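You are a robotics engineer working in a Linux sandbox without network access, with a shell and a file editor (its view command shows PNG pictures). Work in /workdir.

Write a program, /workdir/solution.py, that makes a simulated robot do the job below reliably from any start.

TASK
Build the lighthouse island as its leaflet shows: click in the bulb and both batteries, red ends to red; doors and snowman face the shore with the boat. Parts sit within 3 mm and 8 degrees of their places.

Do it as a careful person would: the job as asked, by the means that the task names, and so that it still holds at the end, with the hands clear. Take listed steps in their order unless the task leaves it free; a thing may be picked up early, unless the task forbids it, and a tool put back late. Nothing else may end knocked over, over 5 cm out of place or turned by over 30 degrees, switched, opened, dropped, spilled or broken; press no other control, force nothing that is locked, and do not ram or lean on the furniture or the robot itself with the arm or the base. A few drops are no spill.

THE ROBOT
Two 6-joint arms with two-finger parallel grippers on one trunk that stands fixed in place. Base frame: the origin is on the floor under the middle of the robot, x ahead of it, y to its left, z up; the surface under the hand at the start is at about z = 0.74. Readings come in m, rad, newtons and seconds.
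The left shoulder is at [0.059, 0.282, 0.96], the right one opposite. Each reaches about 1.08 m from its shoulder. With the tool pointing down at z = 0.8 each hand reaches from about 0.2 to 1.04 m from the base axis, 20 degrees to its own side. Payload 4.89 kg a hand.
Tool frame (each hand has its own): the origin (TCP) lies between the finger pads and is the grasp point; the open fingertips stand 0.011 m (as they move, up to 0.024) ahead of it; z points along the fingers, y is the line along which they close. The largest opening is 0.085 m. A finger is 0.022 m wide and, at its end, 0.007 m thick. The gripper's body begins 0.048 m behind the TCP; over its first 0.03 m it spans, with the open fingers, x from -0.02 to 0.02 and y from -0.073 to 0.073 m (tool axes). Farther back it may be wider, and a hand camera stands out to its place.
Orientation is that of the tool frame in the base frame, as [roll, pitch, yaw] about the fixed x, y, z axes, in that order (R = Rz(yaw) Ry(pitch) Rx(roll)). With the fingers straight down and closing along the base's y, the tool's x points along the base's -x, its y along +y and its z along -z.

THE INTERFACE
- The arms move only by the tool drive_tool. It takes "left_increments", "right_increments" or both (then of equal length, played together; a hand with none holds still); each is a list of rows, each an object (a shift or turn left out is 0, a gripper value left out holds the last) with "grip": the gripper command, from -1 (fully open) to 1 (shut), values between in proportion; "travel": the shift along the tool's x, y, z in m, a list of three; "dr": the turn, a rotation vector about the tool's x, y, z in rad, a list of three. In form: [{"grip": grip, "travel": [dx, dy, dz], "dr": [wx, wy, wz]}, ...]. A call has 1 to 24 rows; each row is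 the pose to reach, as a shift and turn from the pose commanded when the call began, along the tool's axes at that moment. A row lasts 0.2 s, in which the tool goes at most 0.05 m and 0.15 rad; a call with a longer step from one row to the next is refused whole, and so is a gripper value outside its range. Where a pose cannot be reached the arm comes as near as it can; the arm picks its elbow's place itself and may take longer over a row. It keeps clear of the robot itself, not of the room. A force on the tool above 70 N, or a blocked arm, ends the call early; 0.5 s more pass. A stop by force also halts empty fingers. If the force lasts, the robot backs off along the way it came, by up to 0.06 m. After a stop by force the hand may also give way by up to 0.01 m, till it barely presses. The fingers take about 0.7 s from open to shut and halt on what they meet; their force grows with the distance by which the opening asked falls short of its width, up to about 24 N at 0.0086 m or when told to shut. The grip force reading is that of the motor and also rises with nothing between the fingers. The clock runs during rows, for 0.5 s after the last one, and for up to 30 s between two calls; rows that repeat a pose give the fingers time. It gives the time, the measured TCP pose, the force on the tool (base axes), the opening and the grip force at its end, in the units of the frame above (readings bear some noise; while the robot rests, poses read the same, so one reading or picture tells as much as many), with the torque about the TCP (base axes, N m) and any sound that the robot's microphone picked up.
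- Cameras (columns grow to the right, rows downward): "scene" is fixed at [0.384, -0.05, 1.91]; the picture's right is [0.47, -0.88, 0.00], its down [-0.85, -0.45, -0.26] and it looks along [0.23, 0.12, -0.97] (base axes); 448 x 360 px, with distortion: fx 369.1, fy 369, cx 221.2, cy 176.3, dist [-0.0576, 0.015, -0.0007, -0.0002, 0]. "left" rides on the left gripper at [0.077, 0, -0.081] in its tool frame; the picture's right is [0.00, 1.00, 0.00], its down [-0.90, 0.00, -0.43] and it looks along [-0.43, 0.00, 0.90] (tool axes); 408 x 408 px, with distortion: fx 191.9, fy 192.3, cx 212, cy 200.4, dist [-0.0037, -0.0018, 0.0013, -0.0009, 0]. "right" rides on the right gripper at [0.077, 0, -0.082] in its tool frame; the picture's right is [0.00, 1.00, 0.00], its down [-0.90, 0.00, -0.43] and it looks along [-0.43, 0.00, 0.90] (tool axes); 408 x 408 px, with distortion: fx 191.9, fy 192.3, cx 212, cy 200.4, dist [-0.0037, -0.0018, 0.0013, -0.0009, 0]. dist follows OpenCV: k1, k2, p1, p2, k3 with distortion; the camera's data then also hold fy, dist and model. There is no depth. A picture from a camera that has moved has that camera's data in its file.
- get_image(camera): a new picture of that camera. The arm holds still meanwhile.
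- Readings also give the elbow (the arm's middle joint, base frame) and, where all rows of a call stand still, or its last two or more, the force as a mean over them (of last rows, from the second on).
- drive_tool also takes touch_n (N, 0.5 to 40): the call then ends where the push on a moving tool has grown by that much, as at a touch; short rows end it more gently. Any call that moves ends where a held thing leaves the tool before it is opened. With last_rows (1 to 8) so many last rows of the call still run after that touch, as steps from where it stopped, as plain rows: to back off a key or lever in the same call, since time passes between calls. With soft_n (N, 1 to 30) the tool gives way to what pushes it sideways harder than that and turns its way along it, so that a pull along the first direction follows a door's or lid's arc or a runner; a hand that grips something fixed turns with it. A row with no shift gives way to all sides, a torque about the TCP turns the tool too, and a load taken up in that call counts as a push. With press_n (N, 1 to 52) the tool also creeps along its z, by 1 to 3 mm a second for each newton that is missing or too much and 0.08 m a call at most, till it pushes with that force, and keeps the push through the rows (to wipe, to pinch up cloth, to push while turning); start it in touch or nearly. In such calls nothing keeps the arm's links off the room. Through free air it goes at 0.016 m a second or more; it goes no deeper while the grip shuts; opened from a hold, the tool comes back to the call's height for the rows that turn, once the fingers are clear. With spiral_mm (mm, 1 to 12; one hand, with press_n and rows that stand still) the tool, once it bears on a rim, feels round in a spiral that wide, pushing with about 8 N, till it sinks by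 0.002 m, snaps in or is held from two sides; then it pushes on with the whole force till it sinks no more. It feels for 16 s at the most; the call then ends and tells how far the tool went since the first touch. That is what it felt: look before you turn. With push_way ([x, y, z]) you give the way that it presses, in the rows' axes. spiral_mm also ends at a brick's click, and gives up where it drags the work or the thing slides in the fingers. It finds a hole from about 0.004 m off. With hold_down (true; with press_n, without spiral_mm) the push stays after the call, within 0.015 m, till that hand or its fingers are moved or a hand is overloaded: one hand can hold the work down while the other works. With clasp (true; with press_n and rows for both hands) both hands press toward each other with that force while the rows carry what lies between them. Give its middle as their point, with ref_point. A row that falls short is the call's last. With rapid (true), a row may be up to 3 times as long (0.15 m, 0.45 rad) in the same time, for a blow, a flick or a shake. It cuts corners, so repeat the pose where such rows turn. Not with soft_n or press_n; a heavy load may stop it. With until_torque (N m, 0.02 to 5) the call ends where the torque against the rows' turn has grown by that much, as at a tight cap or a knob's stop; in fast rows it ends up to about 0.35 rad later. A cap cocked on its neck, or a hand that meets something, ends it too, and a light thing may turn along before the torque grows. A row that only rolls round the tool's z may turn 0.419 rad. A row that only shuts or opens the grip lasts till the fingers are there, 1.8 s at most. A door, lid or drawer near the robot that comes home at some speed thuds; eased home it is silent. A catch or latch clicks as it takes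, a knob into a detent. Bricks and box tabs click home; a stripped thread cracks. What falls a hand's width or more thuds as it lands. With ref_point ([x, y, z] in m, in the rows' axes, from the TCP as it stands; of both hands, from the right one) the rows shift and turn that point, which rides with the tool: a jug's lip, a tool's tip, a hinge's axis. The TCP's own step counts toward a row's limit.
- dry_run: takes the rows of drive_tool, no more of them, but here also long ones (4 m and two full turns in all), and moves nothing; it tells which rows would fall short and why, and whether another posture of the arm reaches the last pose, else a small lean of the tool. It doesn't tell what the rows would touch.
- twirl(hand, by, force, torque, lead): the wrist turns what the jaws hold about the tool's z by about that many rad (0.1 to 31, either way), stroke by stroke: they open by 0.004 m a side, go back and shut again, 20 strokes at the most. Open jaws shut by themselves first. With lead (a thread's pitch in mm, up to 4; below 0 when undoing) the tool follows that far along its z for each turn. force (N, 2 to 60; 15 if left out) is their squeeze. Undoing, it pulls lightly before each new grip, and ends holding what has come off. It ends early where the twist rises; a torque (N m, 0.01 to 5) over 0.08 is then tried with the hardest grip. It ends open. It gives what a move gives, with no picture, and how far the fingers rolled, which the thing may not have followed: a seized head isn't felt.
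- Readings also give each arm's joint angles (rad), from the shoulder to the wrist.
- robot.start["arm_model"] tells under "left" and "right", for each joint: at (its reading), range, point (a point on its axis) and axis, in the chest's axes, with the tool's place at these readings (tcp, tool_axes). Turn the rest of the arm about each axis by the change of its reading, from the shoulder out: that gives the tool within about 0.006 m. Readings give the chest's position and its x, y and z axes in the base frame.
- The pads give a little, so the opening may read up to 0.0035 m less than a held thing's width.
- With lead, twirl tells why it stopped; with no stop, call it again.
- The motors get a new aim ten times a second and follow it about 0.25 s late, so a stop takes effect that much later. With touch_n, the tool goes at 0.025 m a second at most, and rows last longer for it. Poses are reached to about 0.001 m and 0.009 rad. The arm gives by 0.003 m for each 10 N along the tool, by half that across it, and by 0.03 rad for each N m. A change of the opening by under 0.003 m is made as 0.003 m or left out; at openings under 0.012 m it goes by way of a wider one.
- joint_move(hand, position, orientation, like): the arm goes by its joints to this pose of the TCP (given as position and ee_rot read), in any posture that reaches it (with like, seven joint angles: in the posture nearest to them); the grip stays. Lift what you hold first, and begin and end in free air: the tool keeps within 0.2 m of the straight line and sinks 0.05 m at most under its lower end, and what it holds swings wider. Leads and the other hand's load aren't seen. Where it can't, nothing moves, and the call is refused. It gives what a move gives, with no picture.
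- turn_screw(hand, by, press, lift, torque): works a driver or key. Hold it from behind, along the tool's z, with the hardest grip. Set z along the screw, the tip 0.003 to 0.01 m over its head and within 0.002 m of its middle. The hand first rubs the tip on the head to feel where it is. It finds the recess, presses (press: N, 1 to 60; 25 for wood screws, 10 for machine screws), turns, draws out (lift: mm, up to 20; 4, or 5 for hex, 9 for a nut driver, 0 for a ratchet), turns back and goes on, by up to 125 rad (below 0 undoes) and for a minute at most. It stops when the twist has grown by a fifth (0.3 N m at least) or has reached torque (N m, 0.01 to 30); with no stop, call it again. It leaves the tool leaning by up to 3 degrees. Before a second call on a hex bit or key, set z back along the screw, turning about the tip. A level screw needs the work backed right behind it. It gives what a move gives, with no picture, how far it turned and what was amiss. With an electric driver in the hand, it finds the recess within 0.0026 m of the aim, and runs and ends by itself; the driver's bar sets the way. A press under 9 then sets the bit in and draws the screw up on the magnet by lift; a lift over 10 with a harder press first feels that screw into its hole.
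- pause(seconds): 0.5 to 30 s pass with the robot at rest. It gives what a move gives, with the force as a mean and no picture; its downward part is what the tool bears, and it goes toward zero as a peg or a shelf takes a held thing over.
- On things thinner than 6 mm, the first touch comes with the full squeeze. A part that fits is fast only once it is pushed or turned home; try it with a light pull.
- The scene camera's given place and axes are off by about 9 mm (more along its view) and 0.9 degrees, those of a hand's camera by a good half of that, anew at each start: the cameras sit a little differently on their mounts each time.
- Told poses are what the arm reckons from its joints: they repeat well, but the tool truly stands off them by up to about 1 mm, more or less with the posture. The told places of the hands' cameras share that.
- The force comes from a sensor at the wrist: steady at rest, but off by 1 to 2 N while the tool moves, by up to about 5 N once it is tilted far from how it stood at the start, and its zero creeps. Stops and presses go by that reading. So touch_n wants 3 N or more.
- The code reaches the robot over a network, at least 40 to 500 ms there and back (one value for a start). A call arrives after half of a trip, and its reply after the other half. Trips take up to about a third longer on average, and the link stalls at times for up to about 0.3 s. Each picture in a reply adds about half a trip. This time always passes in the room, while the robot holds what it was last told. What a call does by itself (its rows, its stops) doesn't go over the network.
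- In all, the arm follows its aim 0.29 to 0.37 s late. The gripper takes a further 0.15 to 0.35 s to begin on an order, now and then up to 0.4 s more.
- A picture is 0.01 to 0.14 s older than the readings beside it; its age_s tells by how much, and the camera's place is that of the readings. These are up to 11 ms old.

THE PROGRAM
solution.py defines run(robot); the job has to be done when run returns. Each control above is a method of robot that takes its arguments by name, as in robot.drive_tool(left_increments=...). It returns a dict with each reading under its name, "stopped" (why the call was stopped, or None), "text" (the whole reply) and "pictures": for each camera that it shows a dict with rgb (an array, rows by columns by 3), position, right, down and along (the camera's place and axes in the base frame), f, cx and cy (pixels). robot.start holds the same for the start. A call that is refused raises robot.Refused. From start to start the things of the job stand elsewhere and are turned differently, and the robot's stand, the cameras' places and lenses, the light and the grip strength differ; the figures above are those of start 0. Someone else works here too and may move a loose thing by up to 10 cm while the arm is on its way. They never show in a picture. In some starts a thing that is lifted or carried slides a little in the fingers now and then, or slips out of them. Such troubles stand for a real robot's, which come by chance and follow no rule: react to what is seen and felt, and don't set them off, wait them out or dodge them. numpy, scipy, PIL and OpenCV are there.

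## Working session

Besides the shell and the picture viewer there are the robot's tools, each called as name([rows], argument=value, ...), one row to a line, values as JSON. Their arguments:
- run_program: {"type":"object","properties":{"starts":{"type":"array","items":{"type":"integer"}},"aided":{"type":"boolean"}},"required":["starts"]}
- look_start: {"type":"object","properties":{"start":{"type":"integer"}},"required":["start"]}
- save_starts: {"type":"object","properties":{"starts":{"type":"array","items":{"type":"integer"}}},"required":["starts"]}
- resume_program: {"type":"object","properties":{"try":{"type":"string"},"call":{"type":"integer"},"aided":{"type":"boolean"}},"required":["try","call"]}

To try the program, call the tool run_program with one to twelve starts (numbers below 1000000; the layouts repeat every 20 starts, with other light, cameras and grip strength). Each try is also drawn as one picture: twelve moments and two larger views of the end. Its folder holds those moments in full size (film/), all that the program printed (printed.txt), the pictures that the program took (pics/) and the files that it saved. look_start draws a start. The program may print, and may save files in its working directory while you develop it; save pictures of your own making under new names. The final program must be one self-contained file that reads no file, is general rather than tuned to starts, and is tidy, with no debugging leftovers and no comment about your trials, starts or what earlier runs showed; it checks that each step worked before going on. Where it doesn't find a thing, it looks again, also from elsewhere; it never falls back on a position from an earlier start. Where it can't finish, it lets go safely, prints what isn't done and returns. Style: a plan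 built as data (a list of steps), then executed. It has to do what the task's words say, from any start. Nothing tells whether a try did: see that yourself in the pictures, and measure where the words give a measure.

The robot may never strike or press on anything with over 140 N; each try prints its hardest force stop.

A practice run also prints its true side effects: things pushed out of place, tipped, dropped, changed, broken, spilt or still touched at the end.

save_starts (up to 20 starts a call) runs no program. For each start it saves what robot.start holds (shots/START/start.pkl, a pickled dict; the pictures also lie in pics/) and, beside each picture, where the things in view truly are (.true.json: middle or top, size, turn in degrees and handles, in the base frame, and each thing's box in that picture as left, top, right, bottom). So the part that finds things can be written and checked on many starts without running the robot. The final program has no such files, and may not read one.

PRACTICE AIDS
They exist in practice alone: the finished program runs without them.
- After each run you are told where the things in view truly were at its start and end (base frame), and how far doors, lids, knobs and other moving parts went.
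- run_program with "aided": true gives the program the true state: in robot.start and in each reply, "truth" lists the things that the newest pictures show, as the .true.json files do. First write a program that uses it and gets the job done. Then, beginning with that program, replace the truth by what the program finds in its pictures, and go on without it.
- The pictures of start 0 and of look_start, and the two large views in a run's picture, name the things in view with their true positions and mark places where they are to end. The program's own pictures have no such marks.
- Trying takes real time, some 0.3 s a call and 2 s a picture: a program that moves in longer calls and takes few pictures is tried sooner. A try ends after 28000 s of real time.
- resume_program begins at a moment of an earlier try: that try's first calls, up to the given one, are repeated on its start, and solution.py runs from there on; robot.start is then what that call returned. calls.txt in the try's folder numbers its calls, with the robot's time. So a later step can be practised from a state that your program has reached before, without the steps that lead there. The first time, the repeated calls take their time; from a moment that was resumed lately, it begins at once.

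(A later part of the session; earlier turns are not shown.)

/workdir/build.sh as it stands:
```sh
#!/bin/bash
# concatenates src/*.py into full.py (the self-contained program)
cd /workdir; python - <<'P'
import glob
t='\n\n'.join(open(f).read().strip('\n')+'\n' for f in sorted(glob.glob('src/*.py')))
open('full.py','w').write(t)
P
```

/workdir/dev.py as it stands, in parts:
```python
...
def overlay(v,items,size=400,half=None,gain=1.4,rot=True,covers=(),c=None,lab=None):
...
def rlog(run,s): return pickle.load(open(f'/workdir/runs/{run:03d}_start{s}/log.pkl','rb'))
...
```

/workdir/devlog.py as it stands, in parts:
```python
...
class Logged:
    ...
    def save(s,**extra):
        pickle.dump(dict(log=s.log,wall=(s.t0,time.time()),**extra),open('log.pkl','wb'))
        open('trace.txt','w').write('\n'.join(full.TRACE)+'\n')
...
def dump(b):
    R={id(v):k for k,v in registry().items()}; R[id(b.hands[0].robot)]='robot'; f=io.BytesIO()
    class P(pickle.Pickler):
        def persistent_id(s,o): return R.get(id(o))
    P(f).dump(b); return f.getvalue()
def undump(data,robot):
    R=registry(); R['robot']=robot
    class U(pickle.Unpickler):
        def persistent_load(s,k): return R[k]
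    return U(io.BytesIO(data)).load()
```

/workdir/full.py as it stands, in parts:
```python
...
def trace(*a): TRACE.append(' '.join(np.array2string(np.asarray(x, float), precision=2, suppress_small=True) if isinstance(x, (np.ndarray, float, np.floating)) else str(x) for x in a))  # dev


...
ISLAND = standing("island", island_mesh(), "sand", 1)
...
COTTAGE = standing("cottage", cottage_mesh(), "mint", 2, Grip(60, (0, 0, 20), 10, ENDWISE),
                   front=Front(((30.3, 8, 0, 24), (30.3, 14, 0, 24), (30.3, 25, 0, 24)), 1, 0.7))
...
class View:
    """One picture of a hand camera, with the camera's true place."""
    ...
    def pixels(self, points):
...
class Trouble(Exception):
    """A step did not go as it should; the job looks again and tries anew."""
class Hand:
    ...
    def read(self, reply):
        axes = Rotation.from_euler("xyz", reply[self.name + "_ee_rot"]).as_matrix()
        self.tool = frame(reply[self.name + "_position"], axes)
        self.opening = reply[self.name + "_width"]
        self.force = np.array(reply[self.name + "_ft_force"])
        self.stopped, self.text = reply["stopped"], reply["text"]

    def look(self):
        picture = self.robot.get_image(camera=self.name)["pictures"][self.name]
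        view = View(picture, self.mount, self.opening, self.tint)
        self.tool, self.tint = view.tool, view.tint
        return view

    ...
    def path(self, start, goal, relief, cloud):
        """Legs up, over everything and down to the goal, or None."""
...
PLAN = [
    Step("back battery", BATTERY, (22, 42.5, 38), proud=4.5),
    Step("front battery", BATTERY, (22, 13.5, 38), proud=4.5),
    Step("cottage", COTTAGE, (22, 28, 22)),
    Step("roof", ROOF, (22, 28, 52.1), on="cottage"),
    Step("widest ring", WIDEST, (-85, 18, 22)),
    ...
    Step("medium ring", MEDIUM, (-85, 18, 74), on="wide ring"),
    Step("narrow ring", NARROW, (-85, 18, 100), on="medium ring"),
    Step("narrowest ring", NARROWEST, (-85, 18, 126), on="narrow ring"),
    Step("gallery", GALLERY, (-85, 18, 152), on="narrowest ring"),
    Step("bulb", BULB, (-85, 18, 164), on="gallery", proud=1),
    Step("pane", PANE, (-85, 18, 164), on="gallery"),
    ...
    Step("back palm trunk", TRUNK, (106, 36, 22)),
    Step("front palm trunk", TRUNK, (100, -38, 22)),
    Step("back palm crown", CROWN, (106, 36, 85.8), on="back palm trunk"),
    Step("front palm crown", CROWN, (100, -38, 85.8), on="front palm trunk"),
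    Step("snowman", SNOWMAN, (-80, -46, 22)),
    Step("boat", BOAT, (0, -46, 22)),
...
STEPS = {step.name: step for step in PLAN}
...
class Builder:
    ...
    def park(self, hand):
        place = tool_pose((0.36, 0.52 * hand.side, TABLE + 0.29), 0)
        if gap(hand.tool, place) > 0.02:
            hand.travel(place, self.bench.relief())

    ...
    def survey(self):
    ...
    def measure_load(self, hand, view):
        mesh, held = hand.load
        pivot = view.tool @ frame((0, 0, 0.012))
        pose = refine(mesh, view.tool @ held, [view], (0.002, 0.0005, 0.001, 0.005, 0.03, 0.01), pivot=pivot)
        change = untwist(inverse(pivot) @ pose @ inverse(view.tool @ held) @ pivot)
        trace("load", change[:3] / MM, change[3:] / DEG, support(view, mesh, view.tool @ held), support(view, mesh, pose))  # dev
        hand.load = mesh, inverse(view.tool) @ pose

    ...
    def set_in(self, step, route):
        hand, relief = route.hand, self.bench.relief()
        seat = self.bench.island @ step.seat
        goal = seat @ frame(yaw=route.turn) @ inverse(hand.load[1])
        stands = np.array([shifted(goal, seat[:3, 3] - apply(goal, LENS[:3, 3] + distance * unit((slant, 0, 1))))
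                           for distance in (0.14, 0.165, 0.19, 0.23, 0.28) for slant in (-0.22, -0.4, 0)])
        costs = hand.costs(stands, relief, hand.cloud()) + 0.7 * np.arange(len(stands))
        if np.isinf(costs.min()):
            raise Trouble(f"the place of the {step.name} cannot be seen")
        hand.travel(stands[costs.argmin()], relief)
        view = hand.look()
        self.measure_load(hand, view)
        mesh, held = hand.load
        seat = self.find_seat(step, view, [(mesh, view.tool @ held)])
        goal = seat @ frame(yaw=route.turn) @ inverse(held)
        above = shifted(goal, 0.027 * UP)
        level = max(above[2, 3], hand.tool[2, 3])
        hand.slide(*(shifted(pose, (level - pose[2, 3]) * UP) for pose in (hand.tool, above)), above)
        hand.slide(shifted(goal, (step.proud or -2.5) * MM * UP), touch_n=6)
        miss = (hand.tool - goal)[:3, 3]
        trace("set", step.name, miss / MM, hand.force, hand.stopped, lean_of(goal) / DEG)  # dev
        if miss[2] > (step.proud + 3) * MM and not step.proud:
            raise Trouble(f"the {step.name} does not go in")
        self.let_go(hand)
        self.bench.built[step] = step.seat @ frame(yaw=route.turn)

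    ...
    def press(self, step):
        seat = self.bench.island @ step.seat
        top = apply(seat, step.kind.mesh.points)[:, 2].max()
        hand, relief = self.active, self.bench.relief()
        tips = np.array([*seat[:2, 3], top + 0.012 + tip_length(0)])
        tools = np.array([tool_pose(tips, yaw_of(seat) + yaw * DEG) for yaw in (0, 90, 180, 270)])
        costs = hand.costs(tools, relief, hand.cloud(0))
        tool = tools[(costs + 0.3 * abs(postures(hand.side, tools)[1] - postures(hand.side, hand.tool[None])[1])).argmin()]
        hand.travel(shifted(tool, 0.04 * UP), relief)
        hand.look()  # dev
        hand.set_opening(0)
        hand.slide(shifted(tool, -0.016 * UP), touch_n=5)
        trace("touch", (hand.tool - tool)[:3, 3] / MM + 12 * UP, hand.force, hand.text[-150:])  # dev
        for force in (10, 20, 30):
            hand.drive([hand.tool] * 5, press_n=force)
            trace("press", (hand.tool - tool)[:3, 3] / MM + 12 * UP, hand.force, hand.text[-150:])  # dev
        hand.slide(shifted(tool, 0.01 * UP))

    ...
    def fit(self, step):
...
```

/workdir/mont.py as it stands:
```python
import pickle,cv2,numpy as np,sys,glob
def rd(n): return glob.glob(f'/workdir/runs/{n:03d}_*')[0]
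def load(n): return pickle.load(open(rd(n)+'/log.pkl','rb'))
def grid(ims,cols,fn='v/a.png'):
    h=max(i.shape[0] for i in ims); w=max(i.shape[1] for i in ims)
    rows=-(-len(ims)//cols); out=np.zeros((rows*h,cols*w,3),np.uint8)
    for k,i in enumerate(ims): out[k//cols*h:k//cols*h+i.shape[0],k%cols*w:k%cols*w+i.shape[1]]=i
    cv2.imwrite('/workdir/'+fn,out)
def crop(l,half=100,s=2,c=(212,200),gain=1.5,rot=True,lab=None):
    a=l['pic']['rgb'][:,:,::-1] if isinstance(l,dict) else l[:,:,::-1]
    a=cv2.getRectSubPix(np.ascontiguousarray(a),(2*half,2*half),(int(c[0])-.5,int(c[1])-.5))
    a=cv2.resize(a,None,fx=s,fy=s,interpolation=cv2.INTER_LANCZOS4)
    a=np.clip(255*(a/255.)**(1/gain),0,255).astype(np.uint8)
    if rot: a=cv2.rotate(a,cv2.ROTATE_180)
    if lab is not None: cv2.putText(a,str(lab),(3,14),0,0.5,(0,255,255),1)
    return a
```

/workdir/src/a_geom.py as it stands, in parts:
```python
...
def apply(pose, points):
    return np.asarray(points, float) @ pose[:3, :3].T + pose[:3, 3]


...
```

View /workdir/runs/011_start0/film.png

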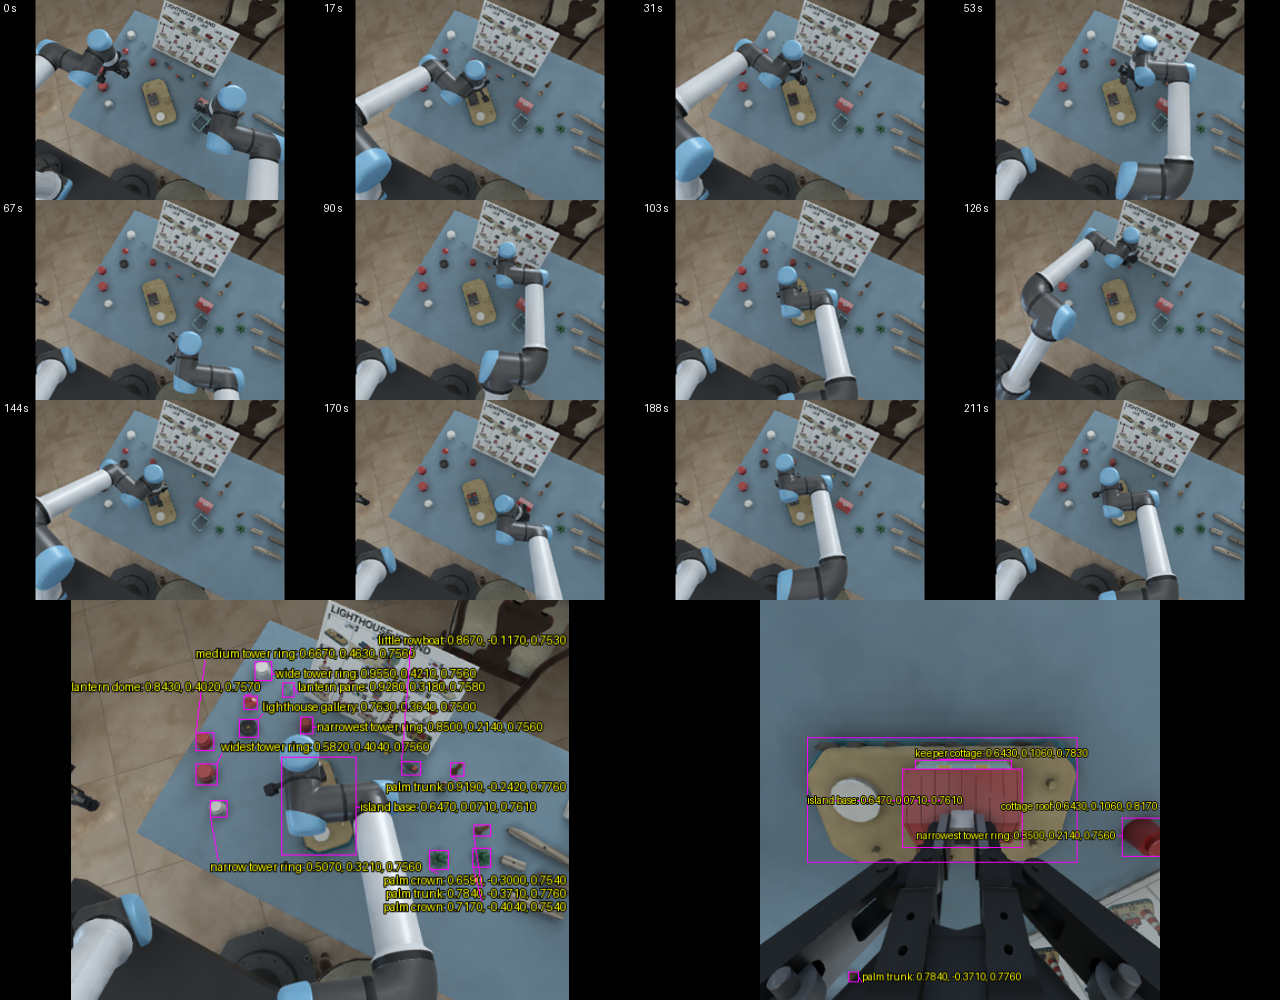

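```bash
cd /workdir && python - <<'P'
from dev import *
from devlog import *
D=rlog(11,0)
class R: pass
b=undump(D['states']['roof'][1],R())
h=b.hands[1]
ims=[]
for i in (100,105,111):
    op=[r for n,k,r in D['log'][:i] if n=='drive_tool'][-1]['right_width']
    v=View(D['log'][i][2]['pictures']['right'],h.mount,op,h.tint)
    I=b.bench.island
    c=np.round(v.pixels(apply(I,(0.022,0.028,0.04)))).astype(int)
    ims.append(overlay(v,[(ISLAND.mesh,I)]+([(COTTAGE.mesh,I@PLAN[2].seat)] if i>100 else []),size=520,half=110,c=c,lab=i))
grid(ims,3)
P
```

```text
(no output)
```

View /workdir/v/a.png

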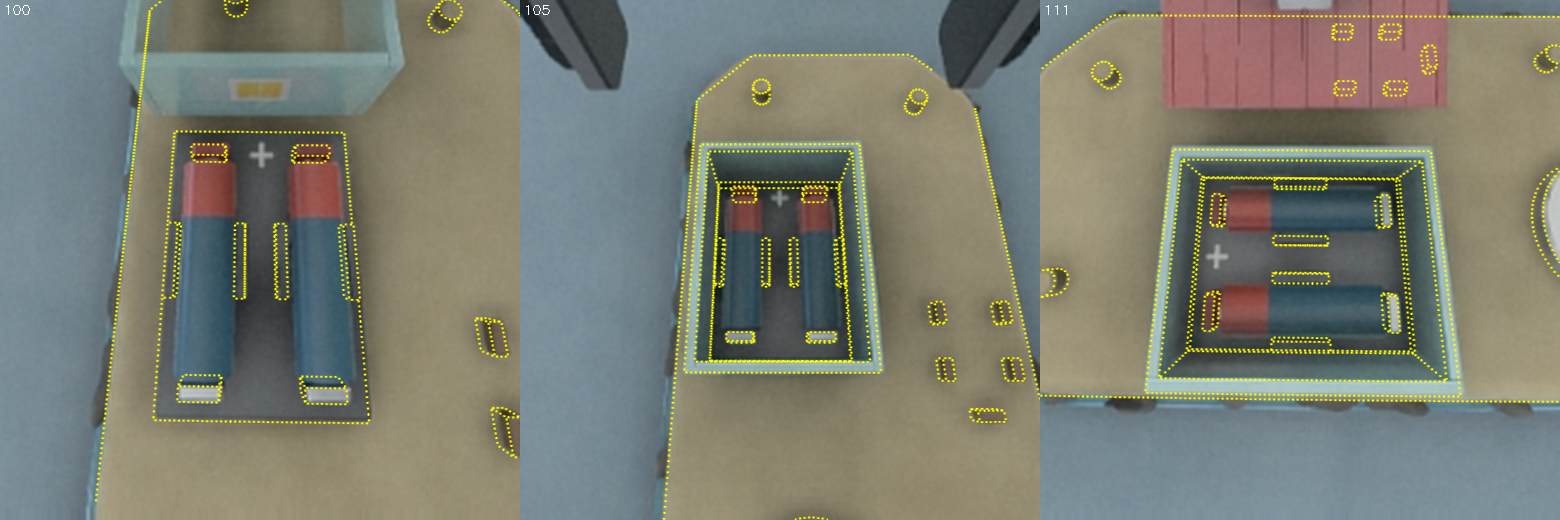

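```bash
cd /workdir && python - <<'P'
import re
p='src/g_job.py'; t=open(p).read()
for a,b in (('(22, 28, 22)','(22, 28, 24)'),('52.1','55'),('18, 22)','18, 24)'),('18, 48)','18, 50)'),('18, 74)','18, 76)'),('18, 100)','18, 102)'),('18, 126)','18, 128)'),('18, 152)','18, 154)'),('18, 164)','18, 166)'),('193.3','195'),('36, 22)','36, 24)'),('-38, 22)','-38, 24)'),('85.8','88'),('-46, 22)','-46, 24)')):
    assert a in t,a
    t=t.replace(a,b)
t=t.replace("(0.002, 0.0005, 0.001, 0.005, 0.03, 0.01), pivot=pivot)","(0.002, 0.0005, 0.001, 0, 0, 0.01), pivot=pivot)")
t=t.replace('''            raise Trouble(f"the {step.name} does not go in")''','''            trace("NOT IN"); hand.look()''')
t=t.replace("hand.text[-150:])","hand.text.split('heard')[1:])").replace("hand.force, hand.stopped, lean","hand.force, bool(hand.stopped), lean")
open(p,'w').write(t)
P
./build.sh
cat > solution.py <<'P'
import sys; sys.path.insert(0,'/workdir')
from full import *
from devlog import *
def run(robot):
    robot=Logged(robot); states={}
    try:
        b=Builder(robot); b.survey()
        trace('loose',[(t.kind.name,round(float(t.score),2)) for t in b.bench.loose])
        for step in PLAN:
            states[step.name]=(len(robot.log)-1,dump(b)); trace('==',step.name,len(robot.log)-1)
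            if step.on and STEPS[step.on] not in b.bench.built: continue
            try: b.fit(step)
            except Trouble as e:
                print(step.name,repr(e)); trace(repr(e))
                if b.active.load: break
        states['end']=(len(robot.log)-1,dump(b))
        for h in b.hands: b.park(h)
    except Exception as e:
        print(step.name,repr(e)); trace(traceback.format_exc())
    finally: robot.save(states=states)
P
```

```text
(no output)
```

run_program(starts=[0,1,2])

```text
start 0: the program ran to its end; ended at 313 s after 165 calls; force stops 0; side effects: none; picture: runs/012_start0/film.png
truly, at the start (base frame, m): island base middle [0.647, 0.071, 0.761], turned 45.0 degrees; widest tower ring middle [0.582, 0.404, 0.756], turned 0.0 degrees; wide tower ring middle [0.955, 0.421, 0.756], turned -16.0 degrees; medium tower ring middle [0.667, 0.463, 0.756], turned -157.0 degrees; narrow tower ring middle [0.507, 0.321, 0.756], turned -52.0 degrees; narrowest tower ring middle [0.85, 0.214, 0.756], turned 121.0 degrees; lighthouse gallery middle [0.763, 0.364, 0.75], turned 132.0 degrees; lantern pane middle [0.928, 0.318, 0.758], turned -45.0 degrees; lantern dome middle [0.843, 0.402, 0.757], turned 102.0 degrees; keeper cottage middle [0.64, -0.185, 0.759], turned 161.0 degrees; cottage roof middle [0.745, -0.168, 0.762], turned -97.0 degrees; palm trunk middle [0.919, -0.242, 0.776], turned 135.0 degrees; palm crown middle [0.659, -0.3, 0.754], turned -154.0 degrees; palm trunk middle [0.784, -0.371, 0.776], turned 171.0 degrees; palm crown middle [0.717, -0.404, 0.754], turned 94.0 degrees; little rowboat middle [0.867, -0.117, 0.753], turned 84.0 degrees
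truly, at the end (base frame, m): island base middle [0.647, 0.071, 0.761], turned 45.0 degrees; widest tower ring middle [0.532, 0.397, 0.756], turned -2.0 degrees; wide tower ring middle [0.955, 0.421, 0.756], turned -16.0 degrees; medium tower ring middle [0.667, 0.463, 0.756], turned -157.0 degrees; narrow tower ring middle [0.507, 0.321, 0.756], turned -52.0 degrees; narrowest tower ring middle [0.85, 0.214, 0.756], turned 121.0 degrees; lighthouse gallery middle [0.763, 0.364, 0.75], turned 132.0 degrees; lantern pane middle [0.928, 0.318, 0.758], turned -45.0 degrees; lantern dome middle [0.843, 0.402, 0.757], turned 102.0 degrees; keeper cottage middle [0.643, 0.106, 0.783], turned 45.0 degrees; cottage roof middle [0.643, 0.106, 0.817], turned -135.0 degrees; palm trunk middle [0.697, 0.171, 0.8], turned 165.0 degrees; palm crown middle [0.697, 0.17, 0.842], turned -109.0 degrees; palm trunk middle [0.745, 0.114, 0.8], turned -161.0 degrees; palm crown middle [0.745, 0.115, 0.842], turned 148.0 degrees; little rowboat middle [0.867, -0.117, 0.753], turned 84.0 degrees
widest ring Trouble('the widest ring is not where it was')
snowman Trouble('no front')
boat Trouble('no route')

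start 1: the program ran to its end; ended at 328 s after 172 calls; force stops 0; side effects: none; picture: runs/012_start1/film.png
truly, at the start (base frame, m): island base middle [0.522, 0.067, 0.761], turned 0.0 degrees; widest tower ring middle [0.558, 0.236, 0.756], turned 66.0 degrees; wide tower ring middle [0.738, 0.128, 0.756], turned -121.0 degrees; medium tower ring middle [0.876, 0.251, 0.756], turned 36.0 degrees; narrow tower ring middle [0.698, 0.235, 0.756], turned 157.0 degrees; narrowest tower ring middle [0.788, 0.337, 0.756], turned -3.0 degrees; lighthouse gallery middle [0.532, 0.325, 0.75], turned 7.0 degrees; lantern pane middle [0.614, 0.334, 0.758], turned 180.0 degrees; lantern dome middle [0.777, 0.267, 0.757], turned -85.0 degrees; keeper cottage middle [0.524, -0.387, 0.759], turned 170.0 degrees; cottage roof middle [0.854, -0.376, 0.762], turned 97.0 degrees; palm trunk middle [0.626, -0.165, 0.776], turned 110.0 degrees; palm crown middle [0.457, -0.22, 0.754], turned 125.0 degrees; palm trunk middle [0.492, -0.12, 0.776], turned 96.0 degrees; palm crown middle [0.583, -0.233, 0.754], turned 92.0 degrees; little rowboat middle [0.766, -0.266, 0.753], turned -6.0 degrees
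truly, at the end (base frame, m): island base middle [0.522, 0.067, 0.761], turned 0.0 degrees; widest tower ring middle [0.558, 0.236, 0.756], turned 66.0 degrees; wide tower ring middle [0.738, 0.128, 0.756], turned -121.0 degrees; medium tower ring middle [0.876, 0.251, 0.756], turned 36.0 degrees; narrow tower ring middle [0.698, 0.235, 0.756], turned 157.0 degrees; narrowest tower ring middle [0.788, 0.337, 0.756], turned -3.0 degrees; lighthouse gallery middle [0.532, 0.325, 0.75], turned 7.0 degrees; lantern pane middle [0.614, 0.334, 0.758], turned 180.0 degrees; lantern dome middle [0.777, 0.267, 0.757], turned -85.0 degrees; keeper cottage middle [0.543, 0.094, 0.783], turned 0.0 degrees; cottage roof middle [0.543, 0.094, 0.817], turned -180.0 degrees; palm trunk middle [0.627, 0.103, 0.8], turned 125.0 degrees; palm crown middle [0.621, 0.029, 0.842], turned 155.0 degrees; palm trunk middle [0.622, 0.029, 0.8], turned 111.0 degrees; palm crown middle [0.627, 0.104, 0.842], turned 103.0 degrees; little rowboat middle [0.766, -0.266, 0.753], turned -6.0 degrees
widest ring Trouble('no front')
snowman Trouble('no front')
boat Trouble('no route')

start 2: the program ran to its end; ended at 548 s after 278 calls; force stops 0; side effects: none; picture: runs/012_start2/film.png
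truly, at the start (base frame, m): island base middle [0.617, -0.066, 0.761], turned -86.0 degrees; widest tower ring middle [0.426, -0.063, 0.756], turned -133.0 degrees; wide tower ring middle [0.674, 0.137, 0.756], turned -65.0 degrees; medium tower ring middle [0.467, 0.05, 0.756], turned 132.0 degrees; narrow tower ring middle [0.532, 0.131, 0.756], turned -48.0 degrees; narrowest tower ring middle [0.754, 0.345, 0.756], turned 21.0 degrees; lighthouse gallery middle [0.555, 0.239, 0.75], turned -15.0 degrees; lantern pane middle [0.432, 0.34, 0.758], turned 137.0 degrees; lantern dome middle [0.832, 0.245, 0.757], turned -131.0 degrees; keeper cottage middle [0.641, -0.275, 0.759], turned -26.0 degrees; cottage roof middle [0.634, -0.471, 0.762], turned 164.0 degrees; palm trunk middle [0.659, -0.374, 0.776], turned -156.0 degrees; palm crown middle [0.782, -0.48, 0.754], turned 139.0 degrees; palm trunk middle [0.84, -0.331, 0.776], turned 163.0 degrees; palm crown middle [0.378, -0.318, 0.754], turned 57.0 degrees; little rowboat middle [0.784, 0.137, 0.753], turned 23.0 degrees
truly, at the end (base frame, m): island base middle [0.617, -0.066, 0.761], turned -86.0 degrees; widest tower ring middle [0.63, 0.019, 0.78], turned -86.0 degrees; wide tower ring middle [0.629, 0.019, 0.806], turned -77.0 degrees; medium tower ring middle [0.629, 0.018, 0.832], turned 121.0 degrees; narrow tower ring middle [0.629, 0.018, 0.858], turned -59.0 degrees; narrowest tower ring middle [0.629, 0.018, 0.884], turned -21.0 degrees; lighthouse gallery middle [0.629, 0.018, 0.904], turned -36.0 degrees; lantern pane middle [0.615, 0.016, 0.932], turned 111.0 degrees; lantern dome middle [0.77, -0.031, 0.757], turned 132.0 degrees; keeper cottage middle [0.646, -0.087, 0.783],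 turned -86.0 degrees; cottage roof middle [0.646, -0.088, 0.817], turned -86.0 degrees; palm trunk middle [0.66, -0.17, 0.8], turned -139.0 degrees; palm crown middle [0.659, -0.17, 0.842], turned 171.0 degrees; palm trunk middle [0.586, -0.169, 0.801], turned -178.0 degrees; palm crown middle [0.586, -0.168, 0.842], turned 67.0 degrees; little rowboat middle [0.784, 0.137, 0.753], turned 23.0 degrees
back battery Trouble('the battery is not where it was')
boat Trouble('no route')
```

```bash
cd /workdir; for s in 0 1 2; do echo "#### $s"; grep -v '\[pic' runs/012_start$s/trace.txt | cut -c1-150 | tail -n +4; done
```

```text
#### 0
== back battery 48
route left 6.71 -116.78 -0. 0.
refind battery 0.66 [ 0.37 -0.48] 0.15
gripped battery 14. [ 1.34  0.16 -0.29] [-0.5 -0.6  0.1]
load [-0.54  0.28  0.55] [-0.   -0.    0.02] 0.72 0.88
island [-0.34  0.73] 0.35 0.8
set back battery [0.62 0.19 5.61] [-0.5 -0.1  0.6] False 0.
touch [ 0.14 -0.29  3.63] [-0.6  0.1 -0.2] []
press [ 0.74 -0.59 -1.27] [-1.2 -1.   9.1] [': snap']
press [ 0.94 -0.69 -1.57] [-3.6 -0.2 18.9] []
press [ 1.44 -1.29 -1.57] [-3.5  2.1 28.8] []
check back battery [-0.69 -0.34 -0.95] 0.79
== front battery 69
route left 6.29 76.63 -0. 0.
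refind battery 0.68 [-1.56  1.01] 0.33
gripped battery 14. [ 0.76  0.49 -0.39] [-0.2 -0.5  0.2]
load [-0.14  0.33  0.58] [0.   0.   0.08] 0.67 0.88
island [ 0.06 -0.31] -0.05 0.77
set front battery [0.23 0.43 5.08] [0.3 0.5 1.6] False 0.
touch [0.46 0.4  4.43] [-0.1  0.3  0. ] []
press [ 0.96  0.   -1.17] [ 0.7 -0.2  8. ] [': snap']
press [ 0.96  0.   -1.57] [-1.9  1.1 19.2] []
press [ 1.06  0.   -1.67] [-4.5  2.2 30. ] []
check front battery [-0.58 -0.25  0.31] 0.8
== cottage 88
refind cottage 0.68 [0.39 0.79] -0.25
front cottage 0. None -0.96
refind cottage 0.71 [ 0.28 -0.94] 0.26
front cottage 1.27 0. 0.88
route right 3.49 161.58 -0. 0.
refind cottage 0.75 [-1.17  0.32] -0.05
gripped cottage 60.1 [0.43 0.81 0.89] [-0.6 -0.3  0.2]
load [-0.16  0.33  0.32] [-0.   -0.   -0.02] 0.78 0.91
island [0.98 0.25] -0.31 0.73
set cottage [ 0.17 -0.2   0.37] [-0.1  0.3  1.1] True 0.
check cottage [-0.03 -0.55 -0.21] 0.86
== roof 105
route right 0.42 -7.09 -0. 0.
refind roof 0.88 [ 0.81 -0.03] 0.1
gripped roof 15.8 [-0.34  0.92  0.34] [-0.5 -0.1  0.5]
load [-0.7   0.3   0.28] [ 0.   -0.   -0.04] 0.6 0.88
island [ 0.1  -0.29] -0.02 0.72
under [-0.11 -0.81] 0.77
set roof [-0.16 -0.45  0.16] [-0.1 -0.2  0.3] True 0.
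check roof [-0.62 -1.49 -0.4 ] 0.87
== widest ring 116
refind widest ring 0. [0.77 0.38] 0.
Trouble('the widest ring is not where it was')
== wide ring 119
== medium ring 119
== narrow ring 119
== narrowest ring 119
== gallery 119
== bulb 119
== pane 119
== dome 119
== back palm trunk 119
route right 0.01 45. -0. 345.
refind palm trunk 0.65 [ 0.78 -0.09] 0.
gripped palm trunk 13. [-0.02 -0.02  0.51] [-0.1 -0.1  0. ]
load [-0.08  0.39 -0.22] [-0. -0. -0.] 0.61 0.74
island [0.3  0.05] -0.35 0.79
set back palm trunk [ 0.18 -0.13  0.62] [-0.2 -0.1  0.8] True -0.
check back palm trunk [-0.32  0.18  0.  ] 0.76
== front palm trunk 131
route right 0.04 60. -0. 345.
refind palm trunk 0.65 [0.39 0.28] 0.
gripped palm trunk 13. [0.11 0.14 0.11] [-0.3  0.2  0.3]
load [-0.16  0.35 -0.37] [ 0.  0. -0.] 0.6 0.8
island [-0.11  0.35] -0.41 0.69
set front palm trunk [0.16 0.69 0.38] [-1.7  0.2  0.7] True -0.
check front palm trunk [0.   0.88 0.  ] 0.79
== back palm crown 142
route right 0.06 74.68 -0. 0.
refind palm crown 0.73 [-0.    0.47] 0.27
gripped palm crown 14. [0.22 0.28 0.61] [ 0.3 -0.1  0.3]
load [-0.11  0.33 -0.02] [ 0.   -0.    0.17] 0.6 0.72
island [-0.43  0.98] 0. 0.68
under [-0.25  0.28] 0.78
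set back palm crown [ 0.83 -0.23  0.43] [0.2 0.  1.3] True 0.
check back palm crown [-0.11  0.14  0.39] 0.84
== front palm crown 153
route right 0.09 81.65 -0. 0.
refind palm crown 0.76 [0.31 0.45] -0.05
gripped palm crown 13.7 [-0.53  0.59  0.21] [-0.3  0.1  0.1]
load [ 0.41  0.3  -0.12] [0.   0.   0.24] 0.63 0.78
island [ 0.38 -0.41] 0.02 0.75
under [0.08 1.02] 0.78
set front palm crown [0.39 0.12 0.24] [-0.2  0.   0.6] True 0.
check front palm crown [0.1  0.73 0.31] 0.82
== snowman 164
Trouble('no front')
== boat 164
Trouble('no route')
#### 1
== back battery 48
route right 6.1 104.32 -0. 0.
refind battery 0.44 [0.49 1.03] -2.15
gripped battery 14. [0.32 0.07 0.41] [-0.2 -0.2  0.2]
load [-0.36 -0.04 -0.09] [ 0.    0.   -0.05] 0.64 0.6
island [-0.73  1.03] -0.1 0.75
set back battery [ 0.09  0.38 10.95] [-0.5  0.1  0.4] True -0.
touch [0.85 0.55 4.53] [-0.5 -0.4 -0.4] []
press [ 0.75  0.35 -1.27] [-1.2  0.9  9.4] [': snap']
press [ 0.85  0.55 -1.57] [-3.2 -1.2 18. ] []
press [ 0.95  0.55 -1.67] [-5.6 -2.5 27.6] []
check back battery [-0.59  0.07 -0.6 ] 0.79
== front battery 67
route right 6.61 74.15 -0. 0.
refind battery 0.66 [0.63 0.41] -0.09
gripped battery 13.6 [-0.22  0.34  0.31] [-0.4  0.1  0.2]
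load [-1.03 -0.13  0.56] [-0.    0.    0.01] 0.6 0.86
island [ 0.9  -0.51] 0.02 0.8
set front battery [-0.19  0.48  5.41] [-0.7 -0.2  1.9] False -0.
touch [0.17 0.41 3.23] [-0.2  0.4 -0.1] []
press [ 0.47  1.01 -1.27] [-1.5  0.5 10.7] [': snap']
press [ 0.57  1.01 -1.67] [-3.7 -1.4 21.5] []
press [ 0.67  1.01 -1.77] [-5.9 -3.1 30.2] []
check front battery [-0.95 -0.29  0.93] 0.79
== cottage 86
refind cottage 0.72 [ 0.67 -0.29] -0.09
front cottage 1.41 180. 0.87
route right 2.9 -10.6 -0. 0.
refind cottage 0.67 [0.53 0.04] -0.07
gripped cottage 59.8 [-0.26  0.57 -0.01] [-0.4  0.4  0.5]
load [-0.36 -0.17  0.64] [0.   0.   0.18] 0.28 0.29
island [-1.09  0.17] -0.04 0.79
set cottage [-0.76  0.75 11.15] [-0.4  0.7 -0.1] True -0.
NOT IN
check cottage [-0.64  0.05 -0.02] 0.89
== roof 101
route right 0.29 96.96 -0. 180.
refind roof 0.74 [-0.25  1.52] -0.11
gripped roof 16.1 [-0.33  0.22  0.44] [ 0.   0.7 -0.1]
load [ 0.04 -0.26  0.17] [-0.   0.  -0.3] 0.75 0.86
island [-0.47 -0.01] -0. 0.73
under [-0.56 -0.13] 0.81
set roof [ 0.54 -0.13  0.27] [0.5 0.4 0.8] True 0.
check roof [ 1.2   1.06 -0.14] 0.86
== widest ring 112
refind widest ring 0.83 [0.08 0.73] 0.
front widest ring 0. None -0.68
refind widest ring 0.85 [-1.1   0.08] 0.
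front widest ring 0. None -0.97
refind widest ring 0.79 [1.24 0.63] 0.
front widest ring 0. None 0.52
refind widest ring 0.8 [-0.95 -0.05] 0.
front widest ring 0.01 None 0.65
refind widest ring 0.76 [-0.23 -0.28] 0.
front widest ring 0.29 None 0.79
Trouble('no front')
== wide ring 124
== medium ring 124
== narrow ring 124
== narrowest ring 124
== gallery 124
== bulb 124
== pane 124
== dome 124
== back palm trunk 124
route left 0.43 180. -0. 15.
refind palm trunk 0.68 [-0.02  1.15] 0.
gripped palm trunk 12.9 [0.59 0.52 0.21] [ 0.  -0.1  0.3]
load [ 0.29 -0.23 -0.04] [-0.  0.  0.] 0.66 0.72
island [0.   1.34] -0.35 0.71
set back palm trunk [ 0.59 -0.13  0.24] [-0.2  0.2  0.4] True -0.
check back palm trunk [-1.43  0.22  0.  ] 0.8
== front palm trunk 135
route left 0.27 180. -0. 15.
refind palm trunk 0.7 [1.03 0.41] 0.
gripped palm trunk 12.9 [ 0.87 -0.07  0.11] [-0.1  0.2  0.1]
load [ 0.09 -0.23 -0.65] [0. 0. 0.] 0.71 0.79
island [ 0.38 -0.79] 0.05 0.71
set front palm trunk [0.18 0.17 0.55] [-0.5  1.   0.9] True 0.
check front palm trunk [-0.97  0.15  0.  ] 0.79
== back palm crown 146
route left 0.57 -175.49 -0. 0.
refind palm crown 0.69 [-0.46  0.09] -0.2
gripped palm crown 14.3 [ 1.05  0.38 -0.09] [-0.4 -0.1  0.7]
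load [-0.36 -0.3   0.01] [-0.   -0.   -0.14] 0.57 0.72
island [-0.28  0.83] 0.15 0.82
under [-1.49 -0.38] 0.8
set back palm crown [ 0.53 -0.26  0.2 ] [-0.4  0.1  0.3] True 0.
check back palm crown [-1.78 -0.77 -0.17] 0.83
== front palm crown 157
route left 0.49 171.64 -0. 51.43
refind palm crown 0.72 [-0.39  0.41] -0.23
gripped palm crown 14. [ 1.39  0.7  -0.49] [-0.4 -0.2  0.3]
load [-0.64 -0.2  -0.21] [0.   0.   0.06] 0.6 0.77
island [ 0.26 -0.79] 0.01 0.79
under [-1.01 -0.18] 0.79
set front palm crown [ 0.65 -0.44 -0.37] [-0.1 -0.2  0.7] True -0.
check front palm crown [-0.77  0.32  0.29] 0.86
== snowman 168
refind snowman 0.66 [1.53 0.91] 0.
front snowman 0.27 None 0.87
Trouble('no front')
== boat 171
Trouble('no route')
#### 2
== back battery 48
route right 8.08 96.69 20. 0.
refind battery 0. [0.3  5.32] 7.96
Trouble('the battery is not where it was')
== front battery 50
route right 9.48 84.48 20. 0.
refind battery 0.46 [ 0.11 -0.92] 0.8
gripped battery 13.6 [0.11 0.71 0.33] [-0.6  0.1  0.4]
load [-0.56 -0.05  0.09] [ 0.    0.   -0.11] 0.64 0.8
island [-0.22  0.45] -0.05 0.75
set front battery [-0.23  1.35  5.68] [2. 4. 2.] False 20.
touch [ 0.5  -0.17  3.63] [-0.8 -0.1 -0.1] [": snap\nstopped in row 3 (right hand): the force on the tool changed by as much as was asked; the command
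press [ 0.4  -0.07 -0.97] [-2.9 -1.1  9.2] []
press [ 0.5   0.03 -1.17] [-3.1 -1.  19.4] []
press [ 1.    0.03 -1.47] [-5.5 -2.6 28.8] []
check front battery [-0.91 -0.41  0.84] 0.72
== cottage 69
refind cottage 0.59 [-0.06  0.72] -0.07
front cottage 1.39 180. 1.
route right 2.3 -26.04 -0. 0.
refind cottage 0.72 [ 0.23 -0.96] 0.
gripped cottage 60. [0.47 0.22 0.79] [-0.6 -0.5  0.2]
load [ 0.21 -0.06  0.28] [-0.    0.   -0.04] 0.67 0.8
island [-0.02 -0.86] 0.03 0.77
set cottage [ 0.36 -0.01  0.51] [-0.4  0.3  0.7] True 0.
check cottage [ 0.54 -0.28 -0.08] 0.89
== roof 82
route right 0.44 -105.72 -0. 180.
refind roof 0.86 [-0.61 -0.15] -0.01
gripped roof 16. [1.16 0.62 0.24] [-0.8  0.1  0.1]
load [-0.43 -0.   -0.2 ] [0.  0.  0.3] 0.73 0.91
island [0.35 0.37] -0.03 0.67
under [ 0.51 -0.06] 0.87
set roof [-0.14 -0.15  0.44] [-0.2 -0.2  0.8] True -0.
check roof [-1.13  0.21  0.34] 0.9
== widest ring 93
refind widest ring 0.77 [ 0.51 -0.76] 0.
front widest ring 0.03 None 0.56
refind widest ring 0.84 [-0.33  0.34] 0.
front widest ring 0. None 1.
refind widest ring 0.81 [-0.64 -0.04] 0.
front widest ring 0. None 0.54
refind widest ring 0.76 [ 0.02 -0.2 ] 0.
front widest ring 0. None -0.24
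refind widest ring 0.77 [ 0.57 -0.32] 0.
front widest ring 0.95 226.28 0.95
route right 3.78 16.28 -0. 0.
refind widest ring 0.72 [0.53 0.45] 0.
gripped widest ring 56. [0.4  0.13 0.54] [-0.7 -0.9 -0.1]
load [-0.26 -0.18  0.36] [-0.    0.    0.01] 0.78 0.8
island [0.38 0.5 ] 0. 0.83
set widest ring [0.37 0.24 0.09] [-0.2  0.   0.4] True 0.
check widest ring [ 0.14 -0.03  0.  ] 0.74
== wide ring 115
route right 3.71 60. -0. 75.
refind wide ring 0.63 [ 0.59 -0.38] 0.
gripped wide ring 51.6 [ 0.88 -0.13  0.66] [-0.9 -0.6  0.2]
load [ 0.32 -0.23 -0.24] [-0.  0.  0.] 0.76 0.82
island [0.41 0.21] 0.03 0.82
under [ 0.35 -0.23] 0.82
set wide ring [ 0.47 -0.51  0.91] [-1.3 -0.3  1.3] True 0.
check wide ring [ 0.63 -0.87  0.  ] 0.81
== medium ring 126
route right 3.96 60. -0. 75.
refind medium ring 0.75 [ 0.63 -0.31] 0.
gripped medium ring 47.2 [0.08 0.51 0.09] [-0.8 -0.4 -0.1]
load [-0.38 -0.05 -0.02] [ 0. -0.  0.] 0.63 0.76
island [0.32 0.25] -0.03 0.78
under [1.18 0.21] 0.83
set medium ring [-0.02  0.21  0.01] [-0.7 -0.4  0.4] True 0.
check medium ring [ 0.15 -1.69  0.  ] 0.81
== narrow ring 137
route right 3.52 30. -0. 75.
refind narrow ring 0.69 [ 0.82 -0.17] 0.
gripped narrow ring 42.8 [0.64 0.04 0.61] [-0.6  0.3  0.3]
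load [ 0.17 -0.14 -0.15] [0. 0. 0.] 0.72 0.72
island [ 0.17 -0.08] 0. 0.72
under [ 1.67 -0.23] 0.83
set narrow ring [ 0.53 -0.38  0.57] [-0.5 -0.4  1.3] True -0.
check narrow ring [ 0.75 -2.37  0.  ] 0.83
== narrowest ring 148
route left 3.28 -45. -0. 45.
refind narrowest ring 0.81 [ 0.58 -0.05] 0.
gripped narrowest ring 38.4 [ 0.48 -0.15  0.13] [-0.3  0.7  1.2]
load [-0.72  0.17  0.41] [-0. -0. -0.] 0.69 0.83
island [0.18 1.52] -0.01 0.8
under [ 3.2  -0.57] 0.85
set narrowest ring [ 0.37 -0.59 -0.37] [-0.2  0.4  0.9] True -0.
check narrowest ring [-1.39  0.91  0.  ] 0.44
== gallery 160
route left 1.73 -75. -0. 60.
refind gallery 0.47 [ 0.22 -0.15] 0.
gripped gallery 54.4 [ 0.78 -0.22  0.01] [-0.2  0.   0.5]
load [-0.24  0.07  0.06] [-0.    0.   -0.01] 0.61 0.64
island [ 0.22 -0.23] 0.03 0.81
under [ 0.15 -0.17] 0.47
set gallery [-0.06  0.15  6.75] [-0.3  0.4  1.6] True -0.
NOT IN
check gallery [-1.31  0.02  0.  ] 0.44
== bulb 172
route left 3.74 77.39 -20. 165.
refind bulb 0.74 [0.86 0.22] 0.93
gripped bulb 12.8 [ 0.28 -0.46  0.33] [-0.7  0.7  1.1]
load [ 0.24 -0.14  0.2 ] [-0.   -0.   -0.03] 0.61 0.77
island [-0.54 -0.96] -0.08 0.72
under [ 0.31 -1.32] 0.49
set bulb [ 0.07  0.19 10.14] [-0.2  0.3  3.4] True 70.
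touch [ 0.33  0.19 -4.62] [-0.5  1.   0.5] []
press [  0.73   0.09 -13.62] [-1.2  1.3 11.5] []
press [  0.83  -0.41 -14.12] [-2.4  2.2 20.1] []
press [  1.03  -0.41 -14.52] [-2.2  1.9 28. ] []
check bulb [0.01 1.37 0.  ] 0.19
== pane 192
route left 1.42 30. -0. 60.
refind pane 0.8 [ 0.93 -0.32] 0.
gripped pane 32.8 [ 0.76  0.23 -0.98] [-0.7  0.5  0.5]
load [ 0.08 -0.12 -0.95] [ 0. -0. -0.] 0.54 0.67
island [ 0.27 -0.19] -0.02 0.74
under [-0.28 -0.66] 0.44
set pane [ 0.68  0.3  16.77] [-0.3  0.5  1.8] True 0.
NOT IN
check pane [-1.16 -1.13  0.  ] 0.31
== dome 204
route left 0.04 15. -0. 60.
refind dome 0.77 [0.71 0.21] 0.
gripped dome 12. [ 0.73 -0.42 -0.6 ] [-0.2  0.7  0.2]
load [-0.15 -0.01 -0.3 ] [-0.  0.  0.] 0.75 0.84
island [ 0.12 -0.05] 0.02 0.75
under [ 0.6  -2.61] 0.38
set dome [ 0.72 -0.61 19.2 ] [-0.4  0.5  2.2] True -0.
NOT IN
check dome [-1.7  -0.26  0.  ] 0.38
== back palm trunk 216
route right 0.02 30. -0. 105.
refind palm trunk 0.67 [1.37 0.25] 0.
gripped palm trunk 12.8 [ 0.55 -0.29  0.11] [-0.7  0.1  0.6]
load [-0.28 -0.1  -0.73] [-0.  0. -0.] 0.64 0.75
island [ 1.39 -1.61] -0.13 0.68
set back palm trunk [ 0.49 -0.07  0.94] [-1.1  0.4  0.9] True 0.
check back palm trunk [0.53 0.2  0.  ] 0.79
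== front palm trunk 228
route right 0.02 30. -0. 105.
refind palm trunk 0.63 [0.13 0.19] 0.
gripped palm trunk 12.4 [0.74 0.4  0.41] [-0.4  0.2  0.9]
load [-0.02  0.1  -0.29] [ 0. -0. -0.] 0.75 0.79
island [-1.12 -0.83] 0.01 0.62
set front palm trunk [0.15 0.16 1.1 ] [-1.2  0.2  1.1] True 0.
check front palm trunk [1.34 0.51 0.  ] 0.79
== back palm crown 239
route right 0.05 20.42 -0. 154.29
refind palm crown 0.65 [0.55 0.08] 0.4
gripped palm crown 14. [0.12 0.94 0.51] [-0.8 -0.3  0.5]
load [-0.16  0.04 -0.25] [-0.   -0.    0.11] 0.66 0.72
island [0.62 0.39] -0.09 0.66
under [0.03 0.57] 0.75
set back palm crown [0.68 0.   0.86] [-1.5  0.2  0.3] True 0.
check back palm crown [ 0.63 -0.39 -0.09] 0.82
== front palm crown 250
route right 0.61 35.18 -0. 102.86
refind palm crown 0.68 [0.53 0.54] -0.05
gripped palm crown 14. [-0.33 -0.13  0.31] [-1.  -0.5  0.3]
load [-1.07 -0.05 -0.23] [0. 0. 0.] 0.46 0.69
island [-0.39  0.37] -0.38 0.68
under [-0.47  1.32] 0.79
set front palm crown [ 0.64 -0.2   0.74] [-1.   0.6  1.1] True -0.
check front palm crown [ 1.16  0.13 -0.49] 0.82
== snowman 261
refind snowman 0.53 [0.1  0.63] 0.
front snowman 0.04 None 0.55
refind snowman 0.57 [-1.22  0.6 ] 0.
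front snowman 1.44 32.25 0.9
route right 1.79 122.25 10. 0.
refind snowman 0.56 [0.6  0.09] 0.
gripped snowman 18.4 [0.36 0.96 0.68] [-1.3  0.2  0.4]
load [ 0.65 -0.04 -0.27] [0. 0. 0.] 0.58 0.71
island [-1.4   0.57] 0.14 0.53
set snowman [ 0.46 -0.03  9.53] [-0.8  0.1  0.7] True 10.
NOT IN
check snowman [ 0.26 -0.55  0.  ] 0.12
== boat 277
Trouble('no route')
```

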